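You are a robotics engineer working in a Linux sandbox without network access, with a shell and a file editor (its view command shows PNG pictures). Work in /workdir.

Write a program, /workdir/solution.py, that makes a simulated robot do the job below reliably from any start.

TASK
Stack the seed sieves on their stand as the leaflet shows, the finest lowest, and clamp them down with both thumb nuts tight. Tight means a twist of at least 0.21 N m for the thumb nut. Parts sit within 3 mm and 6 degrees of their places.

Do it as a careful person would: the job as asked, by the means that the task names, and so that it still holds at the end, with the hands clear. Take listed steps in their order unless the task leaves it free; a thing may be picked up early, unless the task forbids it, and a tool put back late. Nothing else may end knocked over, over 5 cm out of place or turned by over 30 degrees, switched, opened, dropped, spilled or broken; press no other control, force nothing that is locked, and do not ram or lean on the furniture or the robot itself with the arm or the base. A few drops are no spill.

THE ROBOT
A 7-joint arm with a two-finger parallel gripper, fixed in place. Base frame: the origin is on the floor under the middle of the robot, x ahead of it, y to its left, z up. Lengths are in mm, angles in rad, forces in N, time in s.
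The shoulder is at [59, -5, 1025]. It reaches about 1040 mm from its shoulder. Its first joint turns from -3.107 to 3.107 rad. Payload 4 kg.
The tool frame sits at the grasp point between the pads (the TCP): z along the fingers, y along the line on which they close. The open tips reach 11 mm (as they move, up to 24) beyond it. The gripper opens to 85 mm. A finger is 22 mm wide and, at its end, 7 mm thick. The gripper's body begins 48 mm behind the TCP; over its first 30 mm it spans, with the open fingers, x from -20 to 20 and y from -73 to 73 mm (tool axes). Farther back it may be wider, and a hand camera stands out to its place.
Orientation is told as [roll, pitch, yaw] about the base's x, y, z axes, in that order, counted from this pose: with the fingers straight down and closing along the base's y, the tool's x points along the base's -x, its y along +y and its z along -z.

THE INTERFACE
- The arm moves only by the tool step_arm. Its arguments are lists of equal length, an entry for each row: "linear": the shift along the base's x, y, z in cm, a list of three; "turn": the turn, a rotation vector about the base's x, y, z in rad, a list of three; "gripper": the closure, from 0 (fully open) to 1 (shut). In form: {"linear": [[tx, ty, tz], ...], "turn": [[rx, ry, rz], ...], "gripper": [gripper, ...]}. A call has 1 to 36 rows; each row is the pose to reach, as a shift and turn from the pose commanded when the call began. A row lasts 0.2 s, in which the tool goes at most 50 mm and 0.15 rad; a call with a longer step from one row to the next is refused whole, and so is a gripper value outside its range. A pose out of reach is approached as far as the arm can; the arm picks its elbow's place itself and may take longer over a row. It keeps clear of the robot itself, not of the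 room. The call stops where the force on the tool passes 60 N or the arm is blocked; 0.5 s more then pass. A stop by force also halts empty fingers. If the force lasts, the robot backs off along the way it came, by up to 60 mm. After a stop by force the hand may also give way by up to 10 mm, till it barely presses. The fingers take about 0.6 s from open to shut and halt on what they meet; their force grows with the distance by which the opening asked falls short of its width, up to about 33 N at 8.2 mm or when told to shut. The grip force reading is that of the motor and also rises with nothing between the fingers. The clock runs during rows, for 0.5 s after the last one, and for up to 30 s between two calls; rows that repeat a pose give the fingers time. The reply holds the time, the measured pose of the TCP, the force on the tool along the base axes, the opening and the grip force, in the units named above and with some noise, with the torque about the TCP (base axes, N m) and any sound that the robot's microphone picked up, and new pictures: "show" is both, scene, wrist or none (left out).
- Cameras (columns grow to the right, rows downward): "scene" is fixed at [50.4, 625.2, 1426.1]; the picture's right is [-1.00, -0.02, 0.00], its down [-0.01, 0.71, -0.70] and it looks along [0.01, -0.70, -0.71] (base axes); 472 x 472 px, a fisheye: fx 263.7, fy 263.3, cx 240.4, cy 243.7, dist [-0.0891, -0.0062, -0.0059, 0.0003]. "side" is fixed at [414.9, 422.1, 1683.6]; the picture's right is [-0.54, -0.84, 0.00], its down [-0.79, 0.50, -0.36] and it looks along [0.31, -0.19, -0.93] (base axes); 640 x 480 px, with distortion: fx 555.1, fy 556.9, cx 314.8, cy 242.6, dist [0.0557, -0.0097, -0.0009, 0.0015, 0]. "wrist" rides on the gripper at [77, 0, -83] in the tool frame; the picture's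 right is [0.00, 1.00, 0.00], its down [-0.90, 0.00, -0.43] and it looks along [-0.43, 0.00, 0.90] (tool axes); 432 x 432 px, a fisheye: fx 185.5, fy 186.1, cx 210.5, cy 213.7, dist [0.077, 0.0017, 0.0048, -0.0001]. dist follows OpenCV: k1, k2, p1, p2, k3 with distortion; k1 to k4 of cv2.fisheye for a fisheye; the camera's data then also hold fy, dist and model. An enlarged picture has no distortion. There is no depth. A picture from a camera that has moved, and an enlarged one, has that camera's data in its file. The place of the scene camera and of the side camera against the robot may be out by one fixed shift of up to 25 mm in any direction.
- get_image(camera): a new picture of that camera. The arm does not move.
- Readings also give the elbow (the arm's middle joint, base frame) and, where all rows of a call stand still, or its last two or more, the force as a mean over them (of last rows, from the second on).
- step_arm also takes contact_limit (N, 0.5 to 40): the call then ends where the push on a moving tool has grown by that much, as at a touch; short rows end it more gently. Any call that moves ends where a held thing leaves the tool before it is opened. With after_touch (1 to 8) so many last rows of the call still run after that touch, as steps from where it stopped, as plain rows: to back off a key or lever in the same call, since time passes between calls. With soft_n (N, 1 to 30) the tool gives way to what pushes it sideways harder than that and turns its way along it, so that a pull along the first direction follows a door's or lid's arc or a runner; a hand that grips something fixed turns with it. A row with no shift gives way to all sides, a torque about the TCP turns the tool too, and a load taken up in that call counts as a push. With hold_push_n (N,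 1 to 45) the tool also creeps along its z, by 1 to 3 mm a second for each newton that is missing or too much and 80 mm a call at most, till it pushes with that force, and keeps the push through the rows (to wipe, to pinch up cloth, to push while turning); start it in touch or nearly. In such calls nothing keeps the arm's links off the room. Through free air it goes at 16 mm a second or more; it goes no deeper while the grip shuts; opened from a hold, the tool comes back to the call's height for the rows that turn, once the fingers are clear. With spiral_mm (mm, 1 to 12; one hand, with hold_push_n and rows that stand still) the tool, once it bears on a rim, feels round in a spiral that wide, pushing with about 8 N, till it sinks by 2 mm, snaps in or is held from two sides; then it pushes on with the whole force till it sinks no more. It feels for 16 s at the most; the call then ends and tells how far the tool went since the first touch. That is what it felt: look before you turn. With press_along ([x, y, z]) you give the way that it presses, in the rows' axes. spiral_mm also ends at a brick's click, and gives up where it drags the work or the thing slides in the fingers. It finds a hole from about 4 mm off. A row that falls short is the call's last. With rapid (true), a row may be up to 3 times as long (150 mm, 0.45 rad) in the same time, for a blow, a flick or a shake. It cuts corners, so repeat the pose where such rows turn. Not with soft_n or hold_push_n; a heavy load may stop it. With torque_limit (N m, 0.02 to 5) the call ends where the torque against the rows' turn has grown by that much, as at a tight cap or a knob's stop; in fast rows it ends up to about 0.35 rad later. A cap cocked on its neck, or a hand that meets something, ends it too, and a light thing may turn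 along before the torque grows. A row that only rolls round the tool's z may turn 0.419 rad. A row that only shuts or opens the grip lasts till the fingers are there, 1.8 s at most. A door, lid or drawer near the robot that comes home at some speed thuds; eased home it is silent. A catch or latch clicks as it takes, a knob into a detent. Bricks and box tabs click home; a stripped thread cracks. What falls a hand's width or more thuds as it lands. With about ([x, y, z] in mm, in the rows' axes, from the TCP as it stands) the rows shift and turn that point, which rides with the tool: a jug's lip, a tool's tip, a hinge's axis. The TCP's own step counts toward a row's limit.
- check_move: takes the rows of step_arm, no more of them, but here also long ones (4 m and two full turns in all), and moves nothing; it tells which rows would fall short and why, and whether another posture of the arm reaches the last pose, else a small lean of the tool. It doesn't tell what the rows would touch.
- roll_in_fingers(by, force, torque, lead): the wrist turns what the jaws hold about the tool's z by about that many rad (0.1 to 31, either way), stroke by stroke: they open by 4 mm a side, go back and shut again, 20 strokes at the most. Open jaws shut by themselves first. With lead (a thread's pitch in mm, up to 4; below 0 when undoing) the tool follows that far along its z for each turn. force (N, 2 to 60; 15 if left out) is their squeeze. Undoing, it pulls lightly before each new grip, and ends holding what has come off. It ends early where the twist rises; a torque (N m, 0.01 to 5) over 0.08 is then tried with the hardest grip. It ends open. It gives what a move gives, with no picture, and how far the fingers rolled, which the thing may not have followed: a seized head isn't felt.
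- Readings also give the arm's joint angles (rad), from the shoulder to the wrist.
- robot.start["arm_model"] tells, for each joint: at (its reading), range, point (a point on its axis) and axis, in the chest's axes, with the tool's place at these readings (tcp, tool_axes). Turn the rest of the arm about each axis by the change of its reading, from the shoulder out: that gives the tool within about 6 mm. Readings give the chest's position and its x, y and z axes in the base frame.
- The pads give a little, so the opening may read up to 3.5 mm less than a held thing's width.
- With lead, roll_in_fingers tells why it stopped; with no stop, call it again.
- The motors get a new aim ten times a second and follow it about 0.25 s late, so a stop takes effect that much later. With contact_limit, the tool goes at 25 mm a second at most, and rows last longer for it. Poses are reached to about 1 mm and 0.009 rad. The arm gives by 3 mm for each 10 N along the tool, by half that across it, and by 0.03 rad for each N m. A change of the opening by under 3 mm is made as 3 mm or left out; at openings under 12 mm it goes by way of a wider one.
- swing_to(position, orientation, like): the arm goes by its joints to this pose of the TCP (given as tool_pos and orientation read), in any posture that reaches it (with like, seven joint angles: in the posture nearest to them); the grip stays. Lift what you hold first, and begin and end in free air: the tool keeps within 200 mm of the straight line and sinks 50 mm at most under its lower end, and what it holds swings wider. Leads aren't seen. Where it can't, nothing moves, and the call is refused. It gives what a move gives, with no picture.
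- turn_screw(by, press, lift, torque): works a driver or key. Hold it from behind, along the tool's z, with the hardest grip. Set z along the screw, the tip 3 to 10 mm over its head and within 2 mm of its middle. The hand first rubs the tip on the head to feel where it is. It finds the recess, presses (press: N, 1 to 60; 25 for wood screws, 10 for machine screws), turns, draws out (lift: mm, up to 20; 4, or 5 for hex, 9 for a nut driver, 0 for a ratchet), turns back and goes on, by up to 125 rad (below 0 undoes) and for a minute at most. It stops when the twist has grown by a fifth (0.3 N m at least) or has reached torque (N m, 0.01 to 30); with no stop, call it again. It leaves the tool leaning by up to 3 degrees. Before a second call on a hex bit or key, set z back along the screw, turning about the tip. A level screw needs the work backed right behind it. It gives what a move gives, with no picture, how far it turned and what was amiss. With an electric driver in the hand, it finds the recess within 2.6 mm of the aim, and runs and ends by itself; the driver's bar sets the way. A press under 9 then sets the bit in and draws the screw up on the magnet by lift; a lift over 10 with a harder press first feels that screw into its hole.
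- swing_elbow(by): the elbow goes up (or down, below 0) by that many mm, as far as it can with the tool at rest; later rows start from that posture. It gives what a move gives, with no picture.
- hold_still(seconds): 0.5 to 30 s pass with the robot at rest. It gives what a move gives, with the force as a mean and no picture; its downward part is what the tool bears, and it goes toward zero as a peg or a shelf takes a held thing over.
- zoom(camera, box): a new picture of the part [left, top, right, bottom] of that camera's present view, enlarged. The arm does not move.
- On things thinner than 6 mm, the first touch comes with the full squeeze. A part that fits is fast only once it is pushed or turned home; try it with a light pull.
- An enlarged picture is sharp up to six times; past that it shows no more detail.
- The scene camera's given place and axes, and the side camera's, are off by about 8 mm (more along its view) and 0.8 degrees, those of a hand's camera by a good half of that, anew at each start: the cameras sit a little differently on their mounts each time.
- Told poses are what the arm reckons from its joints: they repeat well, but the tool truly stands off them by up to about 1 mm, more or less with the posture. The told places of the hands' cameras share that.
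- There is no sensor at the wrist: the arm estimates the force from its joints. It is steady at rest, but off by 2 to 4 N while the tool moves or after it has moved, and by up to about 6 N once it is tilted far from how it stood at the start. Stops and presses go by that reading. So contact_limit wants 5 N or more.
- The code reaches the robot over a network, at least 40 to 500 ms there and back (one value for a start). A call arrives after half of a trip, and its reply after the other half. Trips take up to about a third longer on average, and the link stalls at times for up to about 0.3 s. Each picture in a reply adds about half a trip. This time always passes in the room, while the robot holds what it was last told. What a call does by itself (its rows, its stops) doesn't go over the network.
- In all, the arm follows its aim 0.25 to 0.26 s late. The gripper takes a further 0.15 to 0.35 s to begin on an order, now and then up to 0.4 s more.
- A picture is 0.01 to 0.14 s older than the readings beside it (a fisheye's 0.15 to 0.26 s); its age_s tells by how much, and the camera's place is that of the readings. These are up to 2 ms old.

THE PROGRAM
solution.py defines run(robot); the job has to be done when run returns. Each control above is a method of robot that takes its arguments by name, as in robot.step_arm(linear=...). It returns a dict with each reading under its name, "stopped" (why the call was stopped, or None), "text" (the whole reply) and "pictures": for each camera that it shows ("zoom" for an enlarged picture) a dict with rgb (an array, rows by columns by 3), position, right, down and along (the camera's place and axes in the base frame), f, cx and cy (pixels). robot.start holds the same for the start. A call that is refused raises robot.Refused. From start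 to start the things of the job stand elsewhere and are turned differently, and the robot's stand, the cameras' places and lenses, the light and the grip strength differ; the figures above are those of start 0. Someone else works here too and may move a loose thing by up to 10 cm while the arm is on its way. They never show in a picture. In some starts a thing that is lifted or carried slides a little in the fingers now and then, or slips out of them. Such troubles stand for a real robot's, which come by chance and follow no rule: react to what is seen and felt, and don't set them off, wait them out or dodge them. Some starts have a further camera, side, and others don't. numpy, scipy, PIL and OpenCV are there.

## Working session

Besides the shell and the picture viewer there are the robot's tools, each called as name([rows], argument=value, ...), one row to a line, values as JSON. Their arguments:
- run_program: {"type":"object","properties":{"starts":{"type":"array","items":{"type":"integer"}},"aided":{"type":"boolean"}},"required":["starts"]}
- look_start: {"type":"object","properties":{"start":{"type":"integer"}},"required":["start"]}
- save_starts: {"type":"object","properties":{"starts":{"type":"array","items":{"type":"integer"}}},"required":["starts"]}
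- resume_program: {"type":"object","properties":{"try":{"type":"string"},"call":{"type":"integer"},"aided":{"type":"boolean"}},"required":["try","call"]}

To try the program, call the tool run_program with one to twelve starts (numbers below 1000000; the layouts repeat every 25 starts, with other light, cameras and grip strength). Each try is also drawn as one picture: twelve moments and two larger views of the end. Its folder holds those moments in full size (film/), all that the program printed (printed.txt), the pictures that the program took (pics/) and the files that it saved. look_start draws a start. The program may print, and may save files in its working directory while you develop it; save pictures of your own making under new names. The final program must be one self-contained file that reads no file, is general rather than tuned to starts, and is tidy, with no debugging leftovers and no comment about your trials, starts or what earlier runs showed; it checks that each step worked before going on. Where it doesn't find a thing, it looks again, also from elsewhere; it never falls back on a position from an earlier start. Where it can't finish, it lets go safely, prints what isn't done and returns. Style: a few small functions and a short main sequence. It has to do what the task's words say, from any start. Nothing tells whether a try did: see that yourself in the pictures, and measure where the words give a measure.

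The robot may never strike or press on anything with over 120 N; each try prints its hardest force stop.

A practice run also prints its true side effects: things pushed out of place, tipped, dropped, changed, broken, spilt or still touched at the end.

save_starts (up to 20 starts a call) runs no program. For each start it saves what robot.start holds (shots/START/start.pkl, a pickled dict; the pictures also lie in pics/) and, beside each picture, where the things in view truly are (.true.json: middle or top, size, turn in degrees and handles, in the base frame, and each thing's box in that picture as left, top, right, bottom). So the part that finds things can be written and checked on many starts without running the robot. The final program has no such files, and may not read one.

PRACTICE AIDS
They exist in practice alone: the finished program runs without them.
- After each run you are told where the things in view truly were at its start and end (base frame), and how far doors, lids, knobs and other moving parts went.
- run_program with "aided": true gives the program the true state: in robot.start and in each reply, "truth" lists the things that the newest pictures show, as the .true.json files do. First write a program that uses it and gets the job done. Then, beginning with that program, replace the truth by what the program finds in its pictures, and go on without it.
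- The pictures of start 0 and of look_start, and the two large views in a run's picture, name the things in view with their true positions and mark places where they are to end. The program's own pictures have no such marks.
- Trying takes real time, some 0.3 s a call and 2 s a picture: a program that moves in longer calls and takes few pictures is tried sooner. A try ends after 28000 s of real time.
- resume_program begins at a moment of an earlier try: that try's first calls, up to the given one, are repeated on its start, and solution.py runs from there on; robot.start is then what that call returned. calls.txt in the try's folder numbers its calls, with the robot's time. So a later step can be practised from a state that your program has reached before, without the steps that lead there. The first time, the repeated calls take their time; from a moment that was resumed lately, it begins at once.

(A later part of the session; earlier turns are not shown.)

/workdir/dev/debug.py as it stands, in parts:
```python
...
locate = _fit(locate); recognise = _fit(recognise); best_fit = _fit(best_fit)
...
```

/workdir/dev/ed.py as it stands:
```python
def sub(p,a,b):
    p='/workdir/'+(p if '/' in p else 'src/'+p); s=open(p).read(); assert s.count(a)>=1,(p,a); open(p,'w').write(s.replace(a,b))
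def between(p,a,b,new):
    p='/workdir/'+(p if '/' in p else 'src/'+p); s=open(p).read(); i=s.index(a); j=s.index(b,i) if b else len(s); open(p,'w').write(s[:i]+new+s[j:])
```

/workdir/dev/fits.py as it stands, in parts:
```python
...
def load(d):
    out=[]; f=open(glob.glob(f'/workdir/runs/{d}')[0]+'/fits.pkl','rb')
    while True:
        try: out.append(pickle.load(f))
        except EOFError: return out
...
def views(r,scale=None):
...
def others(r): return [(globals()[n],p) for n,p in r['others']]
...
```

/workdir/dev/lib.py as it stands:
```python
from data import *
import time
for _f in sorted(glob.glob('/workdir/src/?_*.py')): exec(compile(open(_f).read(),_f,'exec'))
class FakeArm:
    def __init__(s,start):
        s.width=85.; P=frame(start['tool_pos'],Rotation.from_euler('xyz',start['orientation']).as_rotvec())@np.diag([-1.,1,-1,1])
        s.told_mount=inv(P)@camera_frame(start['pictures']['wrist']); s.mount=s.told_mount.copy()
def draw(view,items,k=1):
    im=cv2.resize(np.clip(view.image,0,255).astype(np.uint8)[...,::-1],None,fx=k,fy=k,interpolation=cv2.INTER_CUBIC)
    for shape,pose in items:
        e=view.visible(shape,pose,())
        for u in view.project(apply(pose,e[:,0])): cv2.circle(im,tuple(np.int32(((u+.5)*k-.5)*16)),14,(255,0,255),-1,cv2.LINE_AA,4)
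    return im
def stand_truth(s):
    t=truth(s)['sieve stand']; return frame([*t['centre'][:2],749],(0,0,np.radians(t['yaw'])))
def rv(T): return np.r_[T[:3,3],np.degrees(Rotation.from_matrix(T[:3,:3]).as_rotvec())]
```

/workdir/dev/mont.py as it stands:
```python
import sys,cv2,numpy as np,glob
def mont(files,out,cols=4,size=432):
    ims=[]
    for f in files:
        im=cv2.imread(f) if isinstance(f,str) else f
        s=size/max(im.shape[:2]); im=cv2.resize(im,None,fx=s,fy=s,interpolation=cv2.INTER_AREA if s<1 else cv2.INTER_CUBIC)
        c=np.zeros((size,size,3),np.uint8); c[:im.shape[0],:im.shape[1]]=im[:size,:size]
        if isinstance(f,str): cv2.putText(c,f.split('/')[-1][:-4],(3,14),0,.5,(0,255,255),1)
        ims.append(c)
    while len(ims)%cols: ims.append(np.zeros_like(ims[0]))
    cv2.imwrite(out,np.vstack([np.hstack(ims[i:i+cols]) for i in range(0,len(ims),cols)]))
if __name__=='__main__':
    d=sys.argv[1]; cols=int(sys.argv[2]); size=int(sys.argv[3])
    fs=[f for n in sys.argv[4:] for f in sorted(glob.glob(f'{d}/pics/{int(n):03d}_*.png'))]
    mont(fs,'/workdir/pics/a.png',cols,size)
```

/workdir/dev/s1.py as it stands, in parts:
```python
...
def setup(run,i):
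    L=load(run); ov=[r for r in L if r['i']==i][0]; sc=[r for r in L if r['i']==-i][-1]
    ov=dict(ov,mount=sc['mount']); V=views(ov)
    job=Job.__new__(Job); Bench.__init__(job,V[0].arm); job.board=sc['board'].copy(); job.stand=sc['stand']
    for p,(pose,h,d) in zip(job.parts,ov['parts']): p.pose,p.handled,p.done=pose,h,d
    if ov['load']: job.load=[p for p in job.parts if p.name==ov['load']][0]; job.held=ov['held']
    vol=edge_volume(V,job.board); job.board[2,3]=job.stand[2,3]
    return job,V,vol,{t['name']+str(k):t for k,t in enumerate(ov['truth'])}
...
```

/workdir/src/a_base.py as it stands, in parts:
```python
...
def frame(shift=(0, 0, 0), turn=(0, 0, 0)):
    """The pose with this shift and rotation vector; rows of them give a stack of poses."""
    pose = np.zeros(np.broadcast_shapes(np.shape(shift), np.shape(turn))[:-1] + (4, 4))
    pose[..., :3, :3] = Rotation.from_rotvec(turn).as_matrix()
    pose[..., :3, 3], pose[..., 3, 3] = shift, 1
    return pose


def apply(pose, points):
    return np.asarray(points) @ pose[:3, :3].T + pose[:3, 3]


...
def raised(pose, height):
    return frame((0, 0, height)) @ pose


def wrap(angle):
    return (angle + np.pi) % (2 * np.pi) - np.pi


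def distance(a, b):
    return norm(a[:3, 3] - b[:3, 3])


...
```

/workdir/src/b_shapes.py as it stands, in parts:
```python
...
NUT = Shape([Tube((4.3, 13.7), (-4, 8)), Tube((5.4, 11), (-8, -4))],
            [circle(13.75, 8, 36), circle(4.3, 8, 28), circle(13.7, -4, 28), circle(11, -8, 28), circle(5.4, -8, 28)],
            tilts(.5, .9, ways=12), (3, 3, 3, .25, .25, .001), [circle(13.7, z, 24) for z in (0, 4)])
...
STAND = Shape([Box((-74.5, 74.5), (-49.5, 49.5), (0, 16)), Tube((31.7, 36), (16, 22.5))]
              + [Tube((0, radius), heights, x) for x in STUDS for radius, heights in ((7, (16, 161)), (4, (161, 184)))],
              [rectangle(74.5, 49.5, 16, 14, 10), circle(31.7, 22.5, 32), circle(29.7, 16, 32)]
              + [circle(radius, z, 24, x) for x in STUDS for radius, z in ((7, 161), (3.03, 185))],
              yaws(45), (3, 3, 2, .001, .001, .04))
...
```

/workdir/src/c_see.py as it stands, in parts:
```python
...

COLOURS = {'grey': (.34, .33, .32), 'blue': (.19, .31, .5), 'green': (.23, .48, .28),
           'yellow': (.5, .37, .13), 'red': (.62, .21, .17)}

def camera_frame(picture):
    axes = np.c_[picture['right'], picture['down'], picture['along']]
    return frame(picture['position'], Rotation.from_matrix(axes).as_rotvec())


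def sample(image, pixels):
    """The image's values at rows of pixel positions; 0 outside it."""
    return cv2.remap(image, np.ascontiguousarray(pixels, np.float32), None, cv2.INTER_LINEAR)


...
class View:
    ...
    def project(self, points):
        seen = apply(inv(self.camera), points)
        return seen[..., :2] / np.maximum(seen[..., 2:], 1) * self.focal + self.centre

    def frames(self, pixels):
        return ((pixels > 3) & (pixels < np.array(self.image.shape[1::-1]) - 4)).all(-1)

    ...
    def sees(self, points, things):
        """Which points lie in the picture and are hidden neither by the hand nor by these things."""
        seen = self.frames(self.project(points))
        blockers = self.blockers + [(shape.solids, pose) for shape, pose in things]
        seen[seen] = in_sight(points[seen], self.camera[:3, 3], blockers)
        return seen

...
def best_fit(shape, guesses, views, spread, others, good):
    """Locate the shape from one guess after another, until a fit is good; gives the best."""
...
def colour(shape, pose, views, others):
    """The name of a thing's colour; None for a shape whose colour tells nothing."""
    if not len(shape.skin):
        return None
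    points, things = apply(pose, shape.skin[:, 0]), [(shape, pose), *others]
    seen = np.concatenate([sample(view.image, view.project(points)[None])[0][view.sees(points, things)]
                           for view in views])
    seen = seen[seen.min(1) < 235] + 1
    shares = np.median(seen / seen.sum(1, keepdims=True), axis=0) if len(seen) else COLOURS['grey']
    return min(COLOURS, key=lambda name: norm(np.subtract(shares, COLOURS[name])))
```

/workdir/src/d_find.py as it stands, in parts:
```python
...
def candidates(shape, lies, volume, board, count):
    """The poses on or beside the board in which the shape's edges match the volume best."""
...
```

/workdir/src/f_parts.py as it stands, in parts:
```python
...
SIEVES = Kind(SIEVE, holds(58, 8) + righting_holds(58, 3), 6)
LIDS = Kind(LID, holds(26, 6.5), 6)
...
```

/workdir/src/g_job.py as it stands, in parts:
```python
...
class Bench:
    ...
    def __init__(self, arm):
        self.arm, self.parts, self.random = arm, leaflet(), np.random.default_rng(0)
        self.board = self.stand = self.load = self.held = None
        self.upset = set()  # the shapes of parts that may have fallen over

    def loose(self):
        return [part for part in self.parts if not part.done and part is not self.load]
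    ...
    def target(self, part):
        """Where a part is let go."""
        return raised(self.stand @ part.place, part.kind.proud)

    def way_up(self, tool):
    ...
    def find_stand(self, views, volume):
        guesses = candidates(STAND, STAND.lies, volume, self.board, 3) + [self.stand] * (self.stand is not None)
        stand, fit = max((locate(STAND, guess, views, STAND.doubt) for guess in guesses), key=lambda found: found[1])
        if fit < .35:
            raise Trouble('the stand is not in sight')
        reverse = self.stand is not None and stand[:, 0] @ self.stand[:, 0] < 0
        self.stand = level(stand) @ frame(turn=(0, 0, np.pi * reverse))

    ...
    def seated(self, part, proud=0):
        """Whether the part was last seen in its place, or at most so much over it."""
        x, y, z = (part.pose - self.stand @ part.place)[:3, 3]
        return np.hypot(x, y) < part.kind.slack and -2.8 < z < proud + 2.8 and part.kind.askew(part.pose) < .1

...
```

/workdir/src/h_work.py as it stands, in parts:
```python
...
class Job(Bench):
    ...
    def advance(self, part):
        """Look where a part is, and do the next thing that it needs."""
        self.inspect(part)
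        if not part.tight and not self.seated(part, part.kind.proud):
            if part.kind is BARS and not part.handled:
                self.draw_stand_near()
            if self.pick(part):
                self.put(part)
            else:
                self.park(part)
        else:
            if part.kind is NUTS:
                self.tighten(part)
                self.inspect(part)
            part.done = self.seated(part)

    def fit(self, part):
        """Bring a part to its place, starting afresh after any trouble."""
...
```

```bash
cd /workdir; sed -n '/ADVANCE second/,$p' runs/035_start307/log.txt | cut -c1-230 | head -40; grep -E "survey|mount" runs/035_start307/log.txt | cut -c1-400 | head
```

```text
[366   861] ADVANCE second thumb nut j [-0.1  0.4 -0.3  1.6  0.1  1.2  0.9]
[372   872]   fit#61 inspect NUT q 0.87 moved [ 0.  -0.2 -0.3  0.5  0.7  0.1] tilt 34.2 err [-0.5 -1.1 -0.4] true tilt 33 thumb nut
[372   872]   off place [-138.2  281.7 -176.7]
[372   872]   hold [ -7.6   0.   19.5  -0.  -22.9  -0. ] flat True 27.5 tool [593.7 322.5 773.5] 18.0 3s
[376   886]   fit#62 pick NUT q 0.87 moved [ 0.5 -0.1  0.1 -0.2 -0.1 -1.5] tilt 34.3 err [-0.6 -1.4  0. ] true tilt 33 thumb nut
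[379   895]   width 27.1 force 36.7
[380   895]   fit#63 inspect_load NUT q 0.71 moved [-0.8  0.  -0.4  3.2 -1.7 -1.3] tilt 31.1 err [-0.3 -0.9 -0.3] true tilt 33 thumb nut
[380   895]   over target [-139.7  282.8   29.7] F [1.1, 0.6, -1.4]
[384   899]   fit#64 check_stand STAND q 0.80 moved [ 0.4 -0.2 -0.2  0.1 -0.1  0.3] tilt 0.1 
[386   901]   fit#65 inspect_load NUT q 0.77 moved [-0.6 -0.8  0.  -0.6  0.1  0. ] tilt 0.5 err [-1.   0.4 -0.4] true tilt 2 thumb nut
[386   901]   over target [-0.2  0.6 11.8] F [2.5, 1.2, -2.6]
[389   907]   fit#66 inspect_load NUT q 0.75 moved [-0.6 -1.  -0.4  0.4 -0.4  1.6] tilt 0.8 err [-1.   0.1 -0.6] true tilt 0 thumb nut
[389   907]   over target [-0.2  0.4 -0.4] F [1.0, 3.4, -0.2]
[392   912] ADVANCE second thumb nut j [ 0.   0.4 -0.   1.7  0.1  0.7 -0.1]
[398   921]   fit#67 inspect NUT q 0.83 moved [-0.1 -0.8  0.5 -0.7 -1.2  0. ] tilt 1.3 err [-0.6  0.1 -0.3] true tilt 0 thumb nut
[398   921]   off place [-0.  -0.4  7.6]
[398   921] TIGHTEN second thumb nut j [-0.2  0.6 -0.3  1.2  0.2  1.3  0.9]
[403   925]   fit#68 check_stand STAND q 0.76 moved [-1.4  0.  -0.2  0.   0.1 -0.5] tilt 0.1 
[409   994]     roll_in_fingers   15.882 [611.7, 3.9, 954.1] F [2.0, 0.6, -0.2] w 41.3
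[410  1067]     roll_in_fingers   15.708 [611.9, 3.2, 951.2] F [0.6, 0.2, -1.3] w 41.3
[411  1107]     roll_in_fingers the twist at the wrist rose to the torque asked for  5.62 [611.9, 3.5, 950.3] F [2.2, 1.0, -0.5] w 41.3
[412  1120]     roll_in_fingers the twist at the wrist rose to the torque asked for  0.035 [612.1, 3.8, 950.2] F [2.0, 1.1, 0.3] w 41.3
[420  1138]   fit#69 inspect NUT q 0.84 moved [ 1.4  0.2  0.2  0.7 -1.1  0. ] tilt 1.3 err [-0.5  0.1  0.2] true tilt 0 thumb nut
[420  1138] !!! TROUBLE in inspect it is not where it was
[420  1138] RECOVER j [-0.1  0.6 -0.2  1.2  0.1  1.3  0.9]
[451  1154]   overview#70
[451  1154] !!! TROUBLE in survey the stand is not in sight
[451  1154] RECOVER j [ 0.2  0.5 -0.2  1.1  0.1  1.4 -0.1]
[482  1183]   overview#71
[482  1183] survey 17s [('secon', [611.0, 3.0, 930.0])]
[482  1183] ADVANCE second thumb nut j [ 0.1  0.4 -0.1  1.3  0.   1.2 -0. ]
[488  1210]   fit#72 inspect NUT q 0.80 moved [-0.1  0.5  0.1  0.8 -0.1  0. ] tilt 1.0 err [-0.7  0.4  0.2] true tilt 0 thumb nut
[488  1210]   off place [-0.2  0.2 -1.4]
[488  1210] TIGHTEN second thumb nut j [-0.1  0.6 -0.3  1.2  0.2  1.3  0.9]
[493  1214]   fit#73 check_stand STAND q 0.85 moved [-0.9 -0.5 -0.4 -0.   0.3  0.2] tilt 0.3 
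[499  1234]     roll_in_fingers the twist at the wrist rose to the torque asked for  0.017 [610.9, 3.3, 949.9] F [1.1, 0.6, -1.3] w 42.5
[500  1247]     roll_in_fingers the twist at the wrist rose to the torque asked for  0.017 [610.8, 3.4, 950.0] F [0.2, 0.1, -0.5] w 41.3
[507  1257]   fit#74 inspect NUT q 0.86 moved [ 0.9  0.2 -1.1  0.2 -0.6  0. ] tilt 0.6 err [-0.7  0.   0.1] true tilt 0 thumb nut
[507  1257] !!! TROUBLE in inspect it is not where it was
[507  1257] RECOVER j [-0.1  0.6 -0.3  1.2  0.2  1.3  0.9]
[ 57    63] mount [-2.8 -3.4  4.4 -0.3  0.4 -0.6] stand [560.2  25.9 749.8   0.    0.  -23.8]
[ 57    63] survey 120s [('catch', [489.0, 152.0, 765.0]), ('blue ', [669.0, -181.0, 762.0]), ('green', [737.0, 169.0, 761.0]), ('yello', [494.0, -175.0, 763.0]), ('red s', [653.0, 229.0, 763.0]), ('lid', [608.0, -95.0, 761.0]), ('clamp', [688.0, 40.0, 764.0]), ('first', [565.0, -179.0, 757.0]), ('secon', [598.0, 317.0, 754.0])]
[451  1154] !!! TROUBLE in survey the stand is not in sight
[482  1183] survey 17s [('secon', [611.0, 3.0, 930.0])]
[538  1273] survey 15s [('secon', [611.0, 3.0, 931.0])]
```

```bash
cd /workdir; export OMP_NUM_THREADS=1 OPENBLAS_NUM_THREADS=1; cat dev/fits.py; cat dev/s4.py | head -50; python - <<'E'
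import pickle,numpy as np
f=open('/workdir/runs/035_start300/fits.pkl','rb'); prev=None
N=['sieve stand','catch pan','blue sieve','green sieve','yellow sieve','red sieve','sieve lid','clamp bar']
while True:
    try: r=pickle.load(f)
    except EOFError: break
    T={t['name']:t['centre'] for t in r.get('truth') or [] if 'centre' in t}
    row=[tuple(int(v) for v in T[n][:2]) if n in T and abs(T[n][0]-680)<9 and abs(T[n][1]-240)<9 else '' for n in N]
    if T and row!=prev: print(r['i'],r['label'],r.get('shape'),*row); prev=row
E
```

```text
from lib import *
import pickle,sys
from mont import mont
def load(d):
    out=[]; f=open(glob.glob(f'/workdir/runs/{d}')[0]+'/fits.pkl','rb')
    while True:
        try: out.append(pickle.load(f))
        except EOFError: return out
class A: pass
def views(r,scale=None):
    vs=[]
    for jpg,tool,focal,centre,width,*carried in r['views']:
        a=A(); a.mount=r['mount']; a.width=width
        v=View.__new__(View); v.arm=a; v.blockers=[(hand_solids(width)[:-1],tool)]+[(globals()[n].solids,tool@h) for n,h in (carried or [[]])[0]]; v.tool=tool; v.focal=focal; v.centre=centre
        raw=cv2.imdecode(jpg,1)
        if scale and v.scale(r['pose'][:3,3])>scale:
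            k=int(len(raw)*scale/v.scale(r['pose'][:3,3]))/len(raw); raw=cv2.resize(raw,None,fx=k,fy=k,interpolation=cv2.INTER_AREA); v.focal*=k; v.centre=(centre+.5)*k-.5
        v.image=cv2.GaussianBlur(raw.astype(np.float32),(0,0),.7); v.field=edge_field(v.image); vs.append(v)
    return vs
def others(r): return [(globals()[n],p) for n,p in r['others']]
if __name__=='__main__':
    ims=[]
    for a in sys.argv[3:]:
        d,ii=a.split(':'); R={r['i']:r for r in load('*'+d)}
        for i in ii.split(','):
            r=R[int(i)]
            for v in views(r):
                im=draw(v,[(globals()[r['shape']],r['pose'])]); cv2.putText(im,f"{d[-3:]}#{i} q{r['q']:.2f}",(3,18),0,.6,(0,255,255),2); ims.append(im)
    mont(ims,'/workdir/pics/a.png',int(sys.argv[1]),int(sys.argv[2]))
# margins of the first survey: true fits against the best false one
from s1 import *
import os
from multiprocessing import Pool
def one(d):
    job,V,vol,T=setup(os.path.basename(d),1); T=list(T.values()); out=d[-12:]
    global recognise
    rec=recognise; got=[]
    def spy(shape,*a):
        r=rec(shape,*a); got.append((shape,*r)); return r
    import lib; lib.recognise=spy
    for sh in SIEVE,LID,PAN,BAR,NUT: job.find_parts(sh,V,vol,{p:None for p in job.parts})
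    lib.recognise=rec
    key={LID:'lid',SIEVE:'sieve',PAN:'pan',BAR:'bar',NUT:'nut'}
    for sh,k in key.items():
        C=[t['centre'] for t in T if t['name'].endswith(k) and 'centre' in t]
        tr=[max([q for s,p,q in got if s is sh and norm(p[:3,3]-c)<8],default=0) for c in C]
        fa=max([q for s,p,q in got if s is sh and min([norm(p[:3,3]-c) for c in C],default=99)>=8],default=0)
        ok=all(p.pose is not None and min([norm(p.pose[:3,3]-c) for c in C],default=0)<8 for p in job.parts if p.shape is sh)
        out+=f" | {k} {min(tr,default=9):.2f}/{fa:.2f}{'' if ok else ' WRONG'}"
    print(out,flush=True)
if __name__=='__main__':
    cv2.setNumThreads(1)
    Pool(2).map(one,sorted(sum([glob.glob('/workdir/runs/'+a) for a in sys.argv[1:]],[])),1)
1 overview None (679, 240)       
5 check_stand STAND (679, 240) (679, 240)      
6 inspect_load PAN (679, 240) (680, 240)      
12 check_stand STAND (679, 240) (680, 240) (680, 240)     
13 inspect_load SIEVE (679, 240) (680, 240) (681, 240)     
14 inspect_load SIEVE (679, 240) (680, 240) (680, 241)     
22 check_stand STAND (679, 240) (680, 240) (680, 241) (681, 241)    
24 inspect_load SIEVE (679, 240) (680, 240) (680, 241) (680, 241)    
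29 check_stand STAND (679, 240) (680, 240) (680, 241) (680, 241) (681, 241)   
30 inspect_load SIEVE (679, 240) (680, 240) (680, 241) (680, 241) (680, 240)   
31 inspect_load SIEVE (679, 240) (680, 241) (680, 241) (680, 241) (680, 241)   
36 check_stand STAND (679, 240) (680, 241) (680, 241) (680, 241) (680, 241) (680, 241)  
37 inspect_load SIEVE (679, 240) (680, 241) (680, 241) (680, 241) (680, 241) (680, 240)  
38 inspect_load SIEVE (679, 240) (680, 241) (680, 241) (680, 241) (680, 241) (681, 240)  
43 check_stand STAND (679, 240) (680, 241) (680, 241) (680, 241) (680, 241) (681, 240) (680, 240) 
50 check_stand STAND (679, 240) (680, 241) (680, 241) (680, 241) (680, 241) (681, 240) (680, 240) (680, 241)
53 inspect_load BAR (679, 240) (680, 241) (680, 241) (680, 241) (680, 241) (681, 240) (680, 240) (680, 243)
54 inspect_load BAR (679, 240) (680, 241) (680, 241) (680, 241) (680, 241) (681, 240) (680, 240) (681, 240)
55 inspect_load BAR (679, 240) (680, 241) (680, 241) (680, 241) (680, 241) (681, 240) (680, 240) (679, 241)
56 inspect BAR (679, 240) (680, 241) (680, 241) (680, 241) (680, 241) (681, 240) (680, 241) (679, 241)
63 inspect NUT (679, 240) (680, 241) (680, 241) (680, 241) (681, 241) (681, 240) (680, 241) (679, 241)
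65 inspect NUT (679, 241) (680, 241) (681, 242) (681, 241) (681, 241) (681, 241) (680, 241) (679, 242)
71 inspect_load NUT (679, 241) (680, 241) (681, 241) (681, 241) (681, 241) (682, 241) (681, 241) (679, 241)
74 inspect NUT (679, 240) (680, 241) (681, 241) (681, 241) (681, 241) (682, 240) (681, 241) (679, 241)
```

```bash
cd /workdir/dev; export OMP_NUM_THREADS=1 OPENBLAS_NUM_THREADS=1; cat lib.py | head -30; cat > bias.py <<'E'
from fits import *
from multiprocessing import Pool
NM=['catch pan','blue sieve','green sieve','yellow sieve','red sieve']
def one(d):
    R=load(d.split('/')[-1]); rows=[]
    for r in R:
        if r['label']=='inspect' and r.get('shape') in('PAN','SIEVE'):
            st=[p for n,p in r['others'] if n=='STAND'][0]
            if norm((r['pose']-st)[:2,3])>5: continue
            T={t['name']:np.array(t['centre']) for t in r['truth'] if 'centre' in t}
            n=min([n for n in NM if n in T],key=lambda n:norm(T[n]-r['pose'][:3,3]))
            if 'sieve stand' not in T: continue
            V=views(r); oth=[(globals()[n_],p) for n_,p in r['others'] if n_!='STAND']+[(globals()[r['shape']],r['pose'])]
            s3,q=locate(STAND,st,V,(1,1,.5,.001,.001,.01),oth)
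            rows.append(np.r_[(r['pose']-st)[:2,3],(r['pose']-s3)[:2,3],(T[n]-T['sieve stand'])[:2],q])
    return d[-12:],np.array(rows)
if __name__=='__main__':
    cv2.setNumThreads(1)
    out=Pool(4).map(one,sorted(sum([glob.glob('/workdir/runs/'+a) for a in sys.argv[1:]],[])),1)
    pickle.dump(out,open('/tmp/bias.pkl','wb'))
    for d,a in out: print(d,len(a),a.mean(0).round(2),a.std(0).round(2))
E
nproc; time python bias.py '031_*' '033_*' '035_*'
```

```text
from data import *
import time
for _f in sorted(glob.glob('/workdir/src/?_*.py')): exec(compile(open(_f).read(),_f,'exec'))
class FakeArm:
    def __init__(s,start):
        s.width=85.; P=frame(start['tool_pos'],Rotation.from_euler('xyz',start['orientation']).as_rotvec())@np.diag([-1.,1,-1,1])
        s.told_mount=inv(P)@camera_frame(start['pictures']['wrist']); s.mount=s.told_mount.copy()
def draw(view,items,k=1):
    im=cv2.resize(np.clip(view.image,0,255).astype(np.uint8)[...,::-1],None,fx=k,fy=k,interpolation=cv2.INTER_CUBIC)
    for shape,pose in items:
        e=view.visible(shape,pose,())
        for u in view.project(apply(pose,e[:,0])): cv2.circle(im,tuple(np.int32(((u+.5)*k-.5)*16)),14,(255,0,255),-1,cv2.LINE_AA,4)
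    return im
def stand_truth(s):
    t=truth(s)['sieve stand']; return frame([*t['centre'][:2],749],(0,0,np.radians(t['yaw'])))
def rv(T): return np.r_[T[:3,3],np.degrees(Rotation.from_matrix(T[:3,:3]).as_rotvec())]
1
031_start250 0 nan nan
031_start254 5 [-0.02 -0.66  0.37 -0.27  0.4  -0.4   0.75] [0.36 0.1  0.26 0.42 0.49 0.49 0.08]
031_start255 5 [-0.22  0.37 -0.09  0.1   0.8   0.6   0.68] [0.63 0.2  0.51 0.48 0.4  0.49 0.04]
031_start258 5 [-0.41 -0.61 -0.37 -0.47  0.   -0.2   0.8 ] [0.22 0.26 0.26 0.26 0.   0.4  0.05]
031_start263 5 [-0.01  0.46  0.27  0.45  0.    0.6   0.76] [0.35 0.27 0.22 0.29 0.   0.49 0.06]
031_start264 5 [ 0.22 -0.53  0.29 -0.41  0.4   0.    0.78] [0.3  0.33 0.19 0.18 0.49 0.   0.02]
031_start265 5 [0.31 0.75 0.01 0.55 0.8  1.   0.76] [0.34 0.25 0.35 0.32 0.4  0.   0.07]
031_start266 5 [-0.73  0.12 -0.52  0.   -1.    0.    0.78] [0.18 0.21 0.09 0.23 0.   0.   0.07]
031_start268 5 [-1.12 -0.25 -1.04  0.13 -1.   -0.2   0.77] [0.37 0.31 0.36 0.24 0.63 0.4  0.05]
031_start269 5 [-0.16 -0.38  0.17 -0.37  0.2   0.    0.74] [0.44 0.4  0.46 0.68 0.4  0.63 0.02]
031_start270 5 [ 0.53 -0.74  0.57 -0.87  1.2  -0.4   0.77] [0.16 0.26 0.35 0.22 0.4  0.49 0.04]
031_start271 5 [-0.51 -0.37 -0.34 -0.3  -0.2   0.    0.72] [0.44 0.23 0.48 0.28 0.4  0.   0.07]
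033_start213 5 [-0.32  0.84  0.13  0.51 -0.4   0.6   0.74] [0.32 0.39 0.16 0.39 0.49 0.49 0.07]
033_start250 5 [ 0.22  0.16  0.24 -0.02  0.6   0.    0.76] [0.13 0.31 0.43 0.44 0.49 0.63 0.05]
033_start276 5 [-0.23 -0.55  0.06 -0.54  0.2  -0.2   0.81] [0.34 0.41 0.4  0.42 0.4  0.4  0.05]
033_start277 5 [-0.78 -0.46 -0.41 -0.43 -0.4  -0.2   0.63] [0.45 0.64 0.44 0.34 0.49 0.4  0.02]
033_start281 5 [-0.25  0.33 -0.32  0.25  0.    0.4   0.77] [0.41 0.32 0.23 0.38 0.   0.49 0.06]
033_start282 5 [ 0.47 -0.02  0.47  0.01  0.6   0.2   0.79] [0.19 0.21 0.26 0.23 0.49 0.4  0.04]
033_start285 5 [-0.81  0.19 -0.69  0.28 -0.6   0.8   0.78] [0.33 0.19 0.35 0.13 0.49 0.4  0.07]
033_start287 5 [0.34 0.69 0.4  0.22 0.8  0.8  0.74] [0.43 0.24 0.42 0.16 0.4  0.4  0.09]
033_start292 5 [-0.79 -0.43 -0.79 -0.19 -0.6   0.2   0.81] [0.39 0.21 0.41 0.25 0.49 0.4  0.06]
033_start297 5 [-0.75  0.8  -0.94  0.92 -0.6   0.8   0.71] [0.27 0.49 0.51 0.56 0.49 0.4  0.06]
033_start298 5 [-0.18 -0.07 -0.15  0.02  0.    0.2   0.77] [0.14 0.28 0.29 0.34 0.   0.4  0.04]
033_start299 5 [-0.6   0.42 -0.66  0.61 -0.4   1.    0.77] [0.33 0.23 0.31 0.24 0.49 0.   0.05]
035_start300 5 [1.12 0.22 1.09 0.29 1.2  0.6  0.81] [0.17 0.31 0.25 0.27 0.4  0.49 0.05]
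035_start303 5 [-0.36  0.24 -0.14 -0.16  0.4   0.8   0.64] [0.33 0.54 0.36 0.63 0.49 0.4  0.06]
035_start307 5 [-0.72 -0.58 -0.66 -0.67 -0.4   0.    0.7 ] [0.44 0.27 0.43 0.35 0.49 0.   0.07]
035_start308 5 [-0.82 -0.16 -0.67 -0.21 -0.6   0.2   0.8 ] [0.39 0.42 0.36 0.39 0.49 0.4  0.05]
035_start311 5 [-0.1  -0.38  0.05 -0.29  0.4  -0.8   0.78] [0.23 0.46 0.21 0.59 0.49 0.75 0.04]
035_start312 5 [-0.54 -0.16 -0.68 -0.28 -0.2  -0.4   0.74] [0.28 0.32 0.52 0.48 0.75 0.49 0.08]
035_start315 5 [-0.24  0.25 -0.61 -0.31 -0.6   0.    0.67] [0.44 0.16 0.59 0.29 0.49 0.   0.1 ]
035_start316 5 [0.33 0.72 0.52 0.52 0.8  0.6  0.66] [0.65 0.33 0.55 0.19 0.4  0.49 0.03]
035_start320 5 [-0.73 -0.35 -0.35 -0.28  0.   -0.6   0.77] [0.07 0.37 0.22 0.35 0.   0.49 0.05]
035_start322 5 [-0.03 -0.47 -0.02 -0.28  0.2  -0.2   0.79] [0.3  0.34 0.44 0.27 0.4  0.4  0.06]
035_start325 5 [-0.03 -0.98  0.09 -0.84  0.2  -0.8   0.8 ] [0.36 0.14 0.4  0.31 0.4  0.4  0.04]
035_start347 5 [ 0.44 -0.14  0.51  0.02  1.4  -0.4   0.77] [0.6  0.31 0.56 0.17 0.49 0.49 0.06]/workdir/dev/bias.py:21: RuntimeWarning: Mean of empty slice.
  for d,a in out: print(d,len(a),a.mean(0).round(2),a.std(0).round(2))
numpy/_core/_methods.py:144: RuntimeWarning: invalid value encountered in scalar divide
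  ret = ret.dtype.type(ret / rcount)
numpy/_core/_methods.py:222: RuntimeWarning: Degrees of freedom <= 0 for slice
  ret = _var(a, axis=axis, dtype=dtype, out=out, ddof=ddof,
numpy/_core/_methods.py:180: RuntimeWarning: invalid value encountered in divide
  arrmean = um.true_divide(arrmean, div, out=arrmean,
numpy/_core/_methods.py:214: RuntimeWarning: invalid value encountered in scalar divide
  ret = ret.dtype.type(ret / rcount)

real	0m43.204s
user	1m22.835s
sys	0m1.214s
```

```bash
cd /workdir/dev; export OMP_NUM_THREADS=1 OPENBLAS_NUM_THREADS=1; cat raw.py; python raw.py 3 330 035_start307:67,69,74; cat > col.py <<'E'
from fits import *
def shares(shape,pose,views,others):
    points, things = apply(pose, shape.skin[:, 0]), [(shape, pose), *others]
    seen = np.concatenate([sample(view.image, view.project(points)[None])[0][view.sees(points, things)] for view in views])
    n=len(seen); seen = seen[seen.min(1) < 235] + 1
    return n,len(seen),np.median(seen / seen.sum(1, keepdims=True), axis=0),np.median(seen,0)
if __name__=='__main__':
  for r in load(sys.argv[1]):
    if r['label']=='inspect' and r.get('shape')=='NUT':
        V=views(r); print(r['i'],r['pose'][:3,3].round(),*[np.round(x,2).tolist() for x in shares(NUT,r['pose'],V,others(r))],colour(NUT,r['pose'],V,others(r)))
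E
python col.py 035_start307
```

```text
from fits import *
ims=[]
for a in sys.argv[3:]:
    d,ii=a.split(':'); R={r['i']:r for r in load('*'+d)}
    for i in ii.split(','):
        r=R[int(i)]
        for v,raw in zip(views(r),r['views']):
            im=cv2.imdecode(raw[0],1)[...,::-1]
            c=v.project(r['pose'][:3,3]); h=int(v.scale(r['pose'][:3,3])*(globals()[r['shape']].size+6))
            im=cv2.getRectSubPix(np.ascontiguousarray(im),(2*h,2*h),tuple(map(float,c)))
            im=cv2.resize(im,(400,400),interpolation=cv2.INTER_CUBIC)
            cv2.putText(im,f"{d[-3:]}#{i} q{r['q']:.2f} {2*h}px",(3,18),0,.6,(0,255,255),2); ims.append(im)
mont(ims,'/workdir/pics/a.png',int(sys.argv[1]),int(sys.argv[2]))
52 [ 565. -179.  758.] 74 74 [0.4399999976158142, 0.3700000047683716, 0.18000000715255737] [152.8800048828125, 122.22000122070312, 56.86000061035156] yellow
58 [509.  48. 938.] 68 68 [0.4300000071525574, 0.3700000047683716, 0.1899999976158142] [126.56999969482422, 92.7300033569336, 52.38999938964844] yellow
60 [509.  48. 931.] 68 68 [0.4399999976158142, 0.3700000047683716, 0.1899999976158142] [120.81999969482422, 90.47000122070312, 44.11000061035156] yellow
61 [598. 317. 754.] 74 74 [0.5099999904632568, 0.3700000047683716, 0.12999999523162842] [99.02999877929688, 66.62999725341797, 22.100000381469727] yellow
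67 [611.   3. 938.] 66 66 [0.41999998688697815, 0.36000001430511475, 0.2199999988079071] [122.29000091552734, 88.69999694824219, 56.939998626708984] yellow
69 [611.   3. 930.] 68 68 [0.41999998688697815, 0.36000001430511475, 0.23000000417232513] [122.29000091552734, 93.44999694824219, 75.1500015258789] grey
72 [611.   3. 930.] 68 68 [0.41999998688697815, 0.36000001430511475, 0.2199999988079071] [125.5, 93.80000305175781, 69.80000305175781] yellow
74 [611.   3. 930.] 68 68 [0.4099999964237213, 0.36000001430511475, 0.23000000417232513] [126.5199966430664, 93.3499984741211, 75.54000091552734] grey
76 [611.   3. 931.] 68 68 [0.41999998688697815, 0.36000001430511475, 0.2199999988079071] [120.20999908447266, 89.94000244140625, 73.37999725341797] yellow
78 [611.   3. 930.] 68 68 [0.41999998688697815, 0.36000001430511475, 0.2199999988079071] [118.30999755859375, 91.69000244140625, 70.2300033569336] yellow
```

View /workdir/pics/a.png

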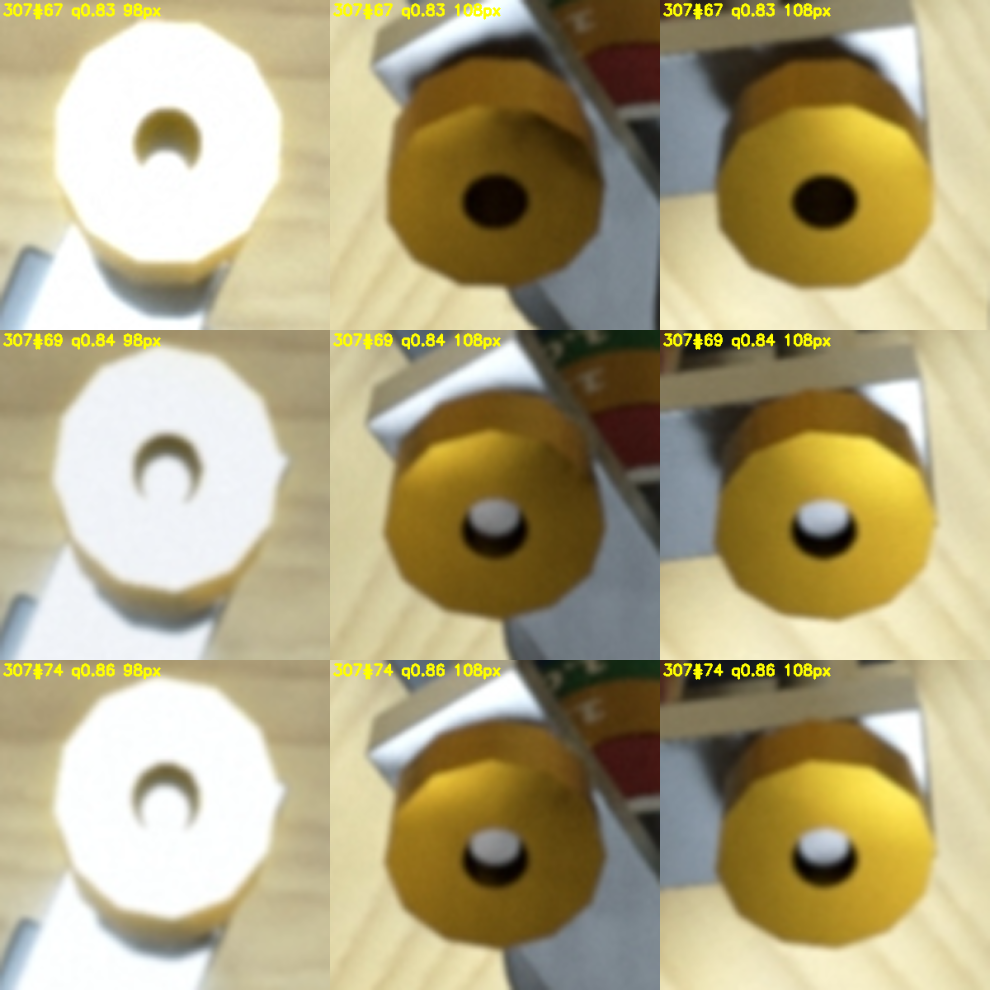

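```bash
cd /workdir/dev; export OMP_NUM_THREADS=1 OPENBLAS_NUM_THREADS=1; cat > col2.py <<'E'
from col import *
import col
out=[]
for d in sorted(sum([glob.glob('/workdir/runs/'+a) for a in sys.argv[1:]],[])):
  for r in load(d.split('/')[-1]):
    if r['label']=='inspect' and r.get('shape') in('NUT','PAN','SIEVE') and r['q']>.55:
        T=[t for t in r['truth'] if 'centre' in t and norm(r['pose'][:3,3]-t['centre'])<6 and t['name']!='sieve stand']
        if not T: continue
        V=views(r); sh=globals()[r['shape']]
        out.append((T[0]['name'],r['pose'][2,3]>900,shares(sh,r['pose'],V,others(r))[2],d[-3:],r['i']))
pickle.dump(out,open('/tmp/col.pkl','wb'))
np.set_printoptions(precision=3,suppress=True)
for k in sorted({o[:2] for o in out}):
    a=np.array([o[2] for o in out if o[:2]==k]); print(k,len(a),'min',a.min(0),'med',np.median(a,0),'max',a.max(0),'r-b',np.percentile(a[:,0]-a[:,2],[0,5,50,95,100]))
E
python col2.py '025_*' '031_*' '033_*' '035_*'
```

```text
('blue sieve', np.False_) 95 min [0.175 0.294 0.426] med [0.221 0.307 0.471] max [0.255 0.319 0.528] r-b [-0.353 -0.307 -0.251 -0.201 -0.171]
('catch pan', np.False_) 98 min [0.31  0.328 0.296] med [0.342 0.334 0.326] max [0.366 0.344 0.356] r-b [-0.045 -0.03   0.015  0.055  0.07 ]
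('green sieve', np.False_) 100 min [0.202 0.412 0.237] med [0.253 0.463 0.286] max [0.287 0.524 0.346] r-b [-0.108 -0.084 -0.034  0.009  0.035]
('red sieve', np.False_) 100 min [0.502 0.178 0.14 ] med [0.609 0.207 0.184] max [0.681 0.242 0.257] r-b [0.245 0.328 0.427 0.505 0.541]
('thumb nut', np.False_) 108 min [0.427 0.335 0.051] med [0.493 0.36  0.144] max [0.616 0.405 0.2  ] r-b [0.229 0.266 0.35  0.464 0.565]
('thumb nut', np.True_) 199 min [0.414 0.339 0.115] med [0.49  0.351 0.151] max [0.539 0.374 0.228] r-b [0.185 0.251 0.34  0.409 0.421]
('yellow sieve', np.False_) 95 min [0.425 0.348 0.091] med [0.5   0.367 0.131] max [0.548 0.386 0.2  ] r-b [0.225 0.299 0.369 0.441 0.455]
```

```bash
cd /workdir/dev; export OMP_NUM_THREADS=1 OPENBLAS_NUM_THREADS=1; cat s1.py; cat > col3.py <<'E'
from col import *
out=[]
for d in sorted(sum([glob.glob('/workdir/runs/'+a) for a in sys.argv[1:]],[])):
    R=load(d.split('/')[-1]); ov=None; seen=set()
    for r in R:
        if r['label']=='overview': ov=r; seen=set()
        if r['label']=='scan': ov['mount']=r['mount']
        if r['label']=='inspect' and r.get('shape') in('NUT','PAN','SIEVE') and r['q']>.55:
            T=[t for t in r['truth'] if 'centre' in t and norm(r['pose'][:3,3]-t['centre'])<6 and t['name']!='sieve stand']
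            if not T or not any('centre' in t and t['name']==T[0]['name'] and norm(np.subtract(t['centre'],T[0]['centre']))<3 for t in ov['truth']): continue
            if 'V' not in ov: ov['V']=views(ov)
            sh=globals()[r['shape']]; close=[v for v in ov['V'] if v.frames(v.project(r['guess'][:3,3]))]
            if close: out.append((T[0]['name'],False,shares(sh,r['guess'],close,others(r))[2],d[-3:],r['i']))
pickle.dump(out,open('/tmp/col3.pkl','wb'))
E
python col3.py '025_*' '031_*' '033_*' '035_*'; python - <<'E'
import pickle,numpy as np
np.set_printoptions(precision=3,suppress=True)
for f in '/tmp/col.pkl','/tmp/col3.pkl':
    out=pickle.load(open(f,'rb')); print(f)
    for k in sorted({o[0] for o in out}):
        a=np.array([o[2] for o in out if o[0]==k]); r,g,b=a.T
        hue=np.degrees(np.arctan2(3**.5*(g-b),2*r-g-b)); ch=np.linalg.norm(a-[.34,.333,.327],axis=1)
        print(f'{k:14}',len(a),'med',np.median(a,0),'chroma',np.percentile(ch,[0,3,50,97,100]),'hue',np.percentile(hue,[0,3,50,97,100]).round())
E
```

```text
# replay a recorded survey: s1.py run overview_index [shapes]
from fits import *
from lib import rv
class Rb:
    pass
def setup(run,i):
    L=load(run); ov=[r for r in L if r['i']==i][0]; sc=[r for r in L if r['i']==-i][-1]
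    ov=dict(ov,mount=sc['mount']); V=views(ov)
    job=Job.__new__(Job); Bench.__init__(job,V[0].arm); job.board=sc['board'].copy(); job.stand=sc['stand']
    for p,(pose,h,d) in zip(job.parts,ov['parts']): p.pose,p.handled,p.done=pose,h,d
    if ov['load']: job.load=[p for p in job.parts if p.name==ov['load']][0]; job.held=ov['held']
    vol=edge_volume(V,job.board); job.board[2,3]=job.stand[2,3]
    return job,V,vol,{t['name']+str(k):t for k,t in enumerate(ov['truth'])}
if __name__=='__main__':
    job,V,vol,T=setup(sys.argv[1],int(sys.argv[2]))
    for n,t in T.items(): print(n,t.get('centre'),t.get('yaw'),t.get('tilt'))
    print('stand',rv(job.stand).round(),'board',rv(job.board).round())
    for g in candidates(BAR,BAR.lies,vol,job.board,16):
        close=[v for v in V if v.frames(v.project(g[:3,3]))]
        cov=covers(STAND,job.stand,g)
        p,q=recognise(BAR,g,close,[(STAND,job.stand)],.65,False) if not cov else (g,0)
        print(rv(g).round(),cov,rv(p).round(),round(q,2))
    mont([np.clip(v.image,0,255).astype(np.uint8)[...,::-1] for v in V],'/workdir/pics/a.png',6,300)
/tmp/col.pkl
blue sieve     95 med [0.221 0.307 0.471] chroma [0.132 0.149 0.189 0.239 0.262] hue [-144. -143. -140. -137. -136.]
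catch pan      98 med [0.342 0.334 0.326] chroma [0.002 0.003 0.014 0.039 0.041] hue [-173. -165.   29.  145.  178.]
green sieve    100 med [0.253 0.463 0.286] chroma [0.113 0.131 0.163 0.218 0.241] hue [112. 116. 129. 143. 158.]
red sieve      100 med [0.609 0.207 0.184] chroma [0.199 0.255 0.33  0.397 0.419] hue [-3. -1.  3.  4.  5.]
thumb nut      307 med [0.491 0.355 0.147] chroma [0.125 0.162 0.237 0.303 0.39 ] hue [30. 32. 37. 45. 53.]
yellow sieve   95 med [0.5   0.367 0.131] chroma [0.157 0.204 0.257 0.309 0.315] hue [33. 35. 39. 45. 47.]
/tmp/col3.pkl
blue sieve     48 med [0.194 0.304 0.503] chroma [0.162 0.196 0.229 0.272 0.297] hue [-144. -143. -140. -138. -138.]
catch pan      52 med [0.349 0.334 0.318] chroma [0.002 0.003 0.015 0.038 0.041] hue [-160. -151.   32.  130.  174.]
green sieve    49 med [0.229 0.491 0.278] chroma [0.157 0.164 0.201 0.252 0.3  ] hue [117. 120. 130. 142. 152.]
red sieve      53 med [0.626 0.205 0.172] chroma [0.254 0.284 0.351 0.402 0.413] hue [0. 1. 4. 5. 5.]
thumb nut      112 med [0.521 0.358 0.117] chroma [0.152 0.171 0.279 0.36  0.377] hue [30. 33. 37. 46. 56.]
yellow sieve   48 med [0.484 0.377 0.134] chroma [0.182 0.195 0.246 0.287 0.297] hue [39. 41. 43. 47. 48.]
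```

```bash
cd /workdir; export OMP_NUM_THREADS=1 OPENBLAS_NUM_THREADS=1; rm -rf src_v4; cp -r src src_v4; python - <<'E'
import sys; sys.path.insert(0,'dev')
from ed import *
between('c_see.py',"COLOURS = {","def camera_frame","HUES = {'red': .06, 'yellow': .68, 'green': 2.27, 'blue': -2.45}\n\n\n")
sub('c_see.py','''    shares = np.median(seen / seen.sum(1, keepdims=True), axis=0) if len(seen) else COLOURS['grey']
    return min(COLOURS, key=lambda name: norm(np.subtract(shares, COLOURS[name])))
''','''    shares = np.median(seen / seen.sum(1, keepdims=True), axis=0) if len(seen) else np.zeros(3)
    tint = shares @ np.exp(2j * np.pi * np.arange(3) / 3)
    return 'grey' if abs(tint) < .1 else min(HUES, key=lambda name: abs(wrap(np.angle(tint) - HUES[name])))
''')
sub('g_job.py','''        stand, fit = max((locate(STAND, guess, views, STAND.doubt) for guess in guesses), key=lambda found: found[1])
''','''        stand, fit = best_fit(STAND, guesses, views, STAND.doubt, self.things(STAND), 1)
''')
sub('g_job.py','''        self.upset = set()  # the shapes of parts that may have fallen over
''','''        self.upset = set()  # the shapes of parts that may have fallen over
        self.drift = np.zeros(3)  # how far the parts of the stack tend to land from where they are aimed
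''')
sub('g_job.py','''        return raised(self.stand @ part.place, part.kind.proud)
''','''        return frame([0, 0, part.kind.proud] - self.drift * (part.kind in (SIEVES, LIDS))) @ self.stand @ part.place
''')
sub('h_work.py','''            part.done = self.seated(part)
''','''            part.done = self.seated(part)
            self.drift += [.6, .6, 0] * (part.pose - self.stand @ part.place)[:3, 3]
''')
E
./build.sh; cd dev; cat > s5.py <<'E'
from s1 import *
for d in sorted(sum([glob.glob('/workdir/runs/'+a) for a in sys.argv[1:]],[])):
    L=load(d.split('/')[-1])
    for ov in L:
        if ov['label']=='overview' and ov['stand'] is not None and sum(p[2] for p in ov['parts'])>=5:
            job,V,vol,T=setup(d.split('/')[-1],ov['i']); job.stand=ov['stand']
            gs=candidates(STAND,STAND.lies,vol,job.board,3)+[job.stand]
            print(d[-12:],ov['i'],sum(p[2] for p in ov['parts']),*[[(round(q,2),round(distance(p,job.stand))) for p,q in [locate(STAND,g,V,STAND.doubt,o) for g in gs]] for o in ((),job.things(STAND))],flush=True)
E
python s5.py '035_*' '033_start2[1-8]*' '031_*' 2>&1 | sed 's/np.float64//g'
```

```text
1341 solution.py
031_start264 42 5 [((0.73), 1), ((0.23), 150), ((0.17), 40), ((0.73), 1)] [((0.84), 1), ((0.23), 150), ((0.16), 42), ((0.84), 1)]
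031_start268 64 8 [((0.49), 1), ((0.12), 121), ((0.11), 111), ((0.49), 1)] [((0.86), 1), ((0.12), 120), ((0.16), 115), ((0.86), 1)]
031_start270 59 7 [((0.56), 2), ((0.18), 33), ((0.14), 214), ((0.56), 2)] [((0.78), 1), ((0.22), 32), ((0.14), 214), ((0.79), 2)]
031_start270 62 7 [((0.49), 0), ((0.15), 30), ((0.14), 212), ((0.49), 1)] [((0.74), 1), ((0.21), 31), ((0.14), 212), ((0.73), 1)]
033_start213 39 5 [((0.62), 1), ((0.22), 152), ((0.14), 100), ((0.62), 1)] [((0.7), 1), ((0.22), 153), ((0.13), 100), ((0.7), 1)]
033_start213 65 8 [((0.41), 1), ((0.17), 23), ((0.14), 32), ((0.41), 1)] [((0.73), 1), ((0.18), 23), ((0.1), 35), ((0.73), 1)]
033_start213 68 8 [((0.38), 1), ((0.15), 116), ((0.19), 17), ((0.38), 0)] [((0.74), 1), ((0.16), 116), ((0.22), 16), ((0.74), 1)]
033_start213 73 8 [((0.35), 0), ((0.2), 18), ((0.16), 115), ((0.35), 0)] [((0.7), 0), ((0.23), 18), ((0.17), 115), ((0.71), 1)]
033_start276 42 5 [((0.73), 1), ((0.22), 217), ((0.18), 30), ((0.73), 1)] [((0.87), 1), ((0.12), 219), ((0.16), 32), ((0.87), 1)]
033_start287 46 6 [((0.72), 1), ((0.18), 16), ((0.12), 121), ((0.72), 1)] [((0.86), 1), ((0.2), 17), ((0.12), 121), ((0.86), 1)]
035_start307 70 8 [((0.32), 2), ((0.14), 27), ((0.13), 135), ((0.33), 2)] [((0.61), 2), ((0.17), 25), ((0.13), 135), ((0.61), 2)]
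035_start307 71 8 [((0.37), 2), ((0.15), 21), ((0.11), 135), ((0.37), 2)] [((0.64), 2), ((0.18), 21), ((0.11), 135), ((0.64), 2)]
035_start307 75 8 [((0.37), 1), ((0.14), 22), ((0.1), 134), ((0.37), 1)] [((0.68), 1), ((0.13), 23), ((0.1), 134), ((0.68), 1)]
035_start325 42 5 [((0.74), 0), ((0.23), 220), ((0.23), 16), ((0.74), 1)] [((0.87), 0), ((0.24), 220), ((0.23), 18), ((0.87), 0)]
```

```bash
cd /workdir/dev; export OMP_NUM_THREADS=1 OPENBLAS_NUM_THREADS=1; sed -i 's/Pool(2)/Pool(1)/' s4.py; time timeout 570 python s4.py '035_*' '033_*' 2>&1 | tail -30
```

```text
033_start213 | lid 0.82/0.00 | sieve 0.68/0.73 | pan 0.78/0.00 | bar 0.91/0.27 | nut 0.90/0.00
033_start250 | lid 0.89/0.00 | sieve 0.76/0.00 | pan 0.91/0.00 | bar 0.94/0.00 | nut 0.90/0.00
033_start276 | lid 0.86/0.00 | sieve 0.83/0.00 | pan 0.88/0.00 | bar 0.87/0.00 | nut 0.89/0.00
033_start277 | lid 0.82/0.00 | sieve 0.74/0.00 | pan 0.82/0.00 | bar 0.67/0.43 | nut 0.81/0.00
033_start281 | lid 0.89/0.00 | sieve 0.76/0.00 | pan 0.84/0.00 | bar 0.90/0.00 | nut 0.88/0.00
033_start282 | lid 0.89/0.00 | sieve 0.79/0.00 | pan 0.93/0.00 | bar 0.85/0.00 | nut 0.81/0.00
033_start285 | lid 0.90/0.00 | sieve 0.78/0.00 | pan 0.87/0.00 | bar 0.90/0.00 | nut 0.72/0.00
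033_start287 | lid 0.86/0.00 | sieve 0.85/0.00 | pan 0.94/0.00 | bar 0.85/0.00 | nut 0.83/0.00
033_start292 | lid 0.88/0.00 | sieve 0.88/0.00 | pan 0.89/0.00 | bar 0.90/0.00 | nut 0.91/0.00
033_start297 | lid 0.87/0.00 | sieve 0.77/0.00 | pan 0.92/0.00 | bar 0.77/0.00 | nut 0.92/0.00
033_start298 | lid 0.85/0.00 | sieve 0.84/0.00 | pan 0.94/0.00 | bar 0.87/0.00 | nut 0.91/0.00
033_start299 | lid 0.84/0.00 | sieve 0.80/0.00 | pan 0.84/0.00 | bar 0.81/0.00 | nut 0.65/0.00
035_start300 | lid 0.91/0.00 | sieve 0.89/0.00 | pan 0.92/0.00 | bar 0.92/0.00 | nut 0.90/0.00
035_start303 | lid 0.89/0.00 | sieve 0.82/0.00 | pan 0.95/0.00 | bar 0.92/0.22 | nut 0.89/0.00
real	9m30.013s
user	0m0.389s
sys	0m0.095s
```

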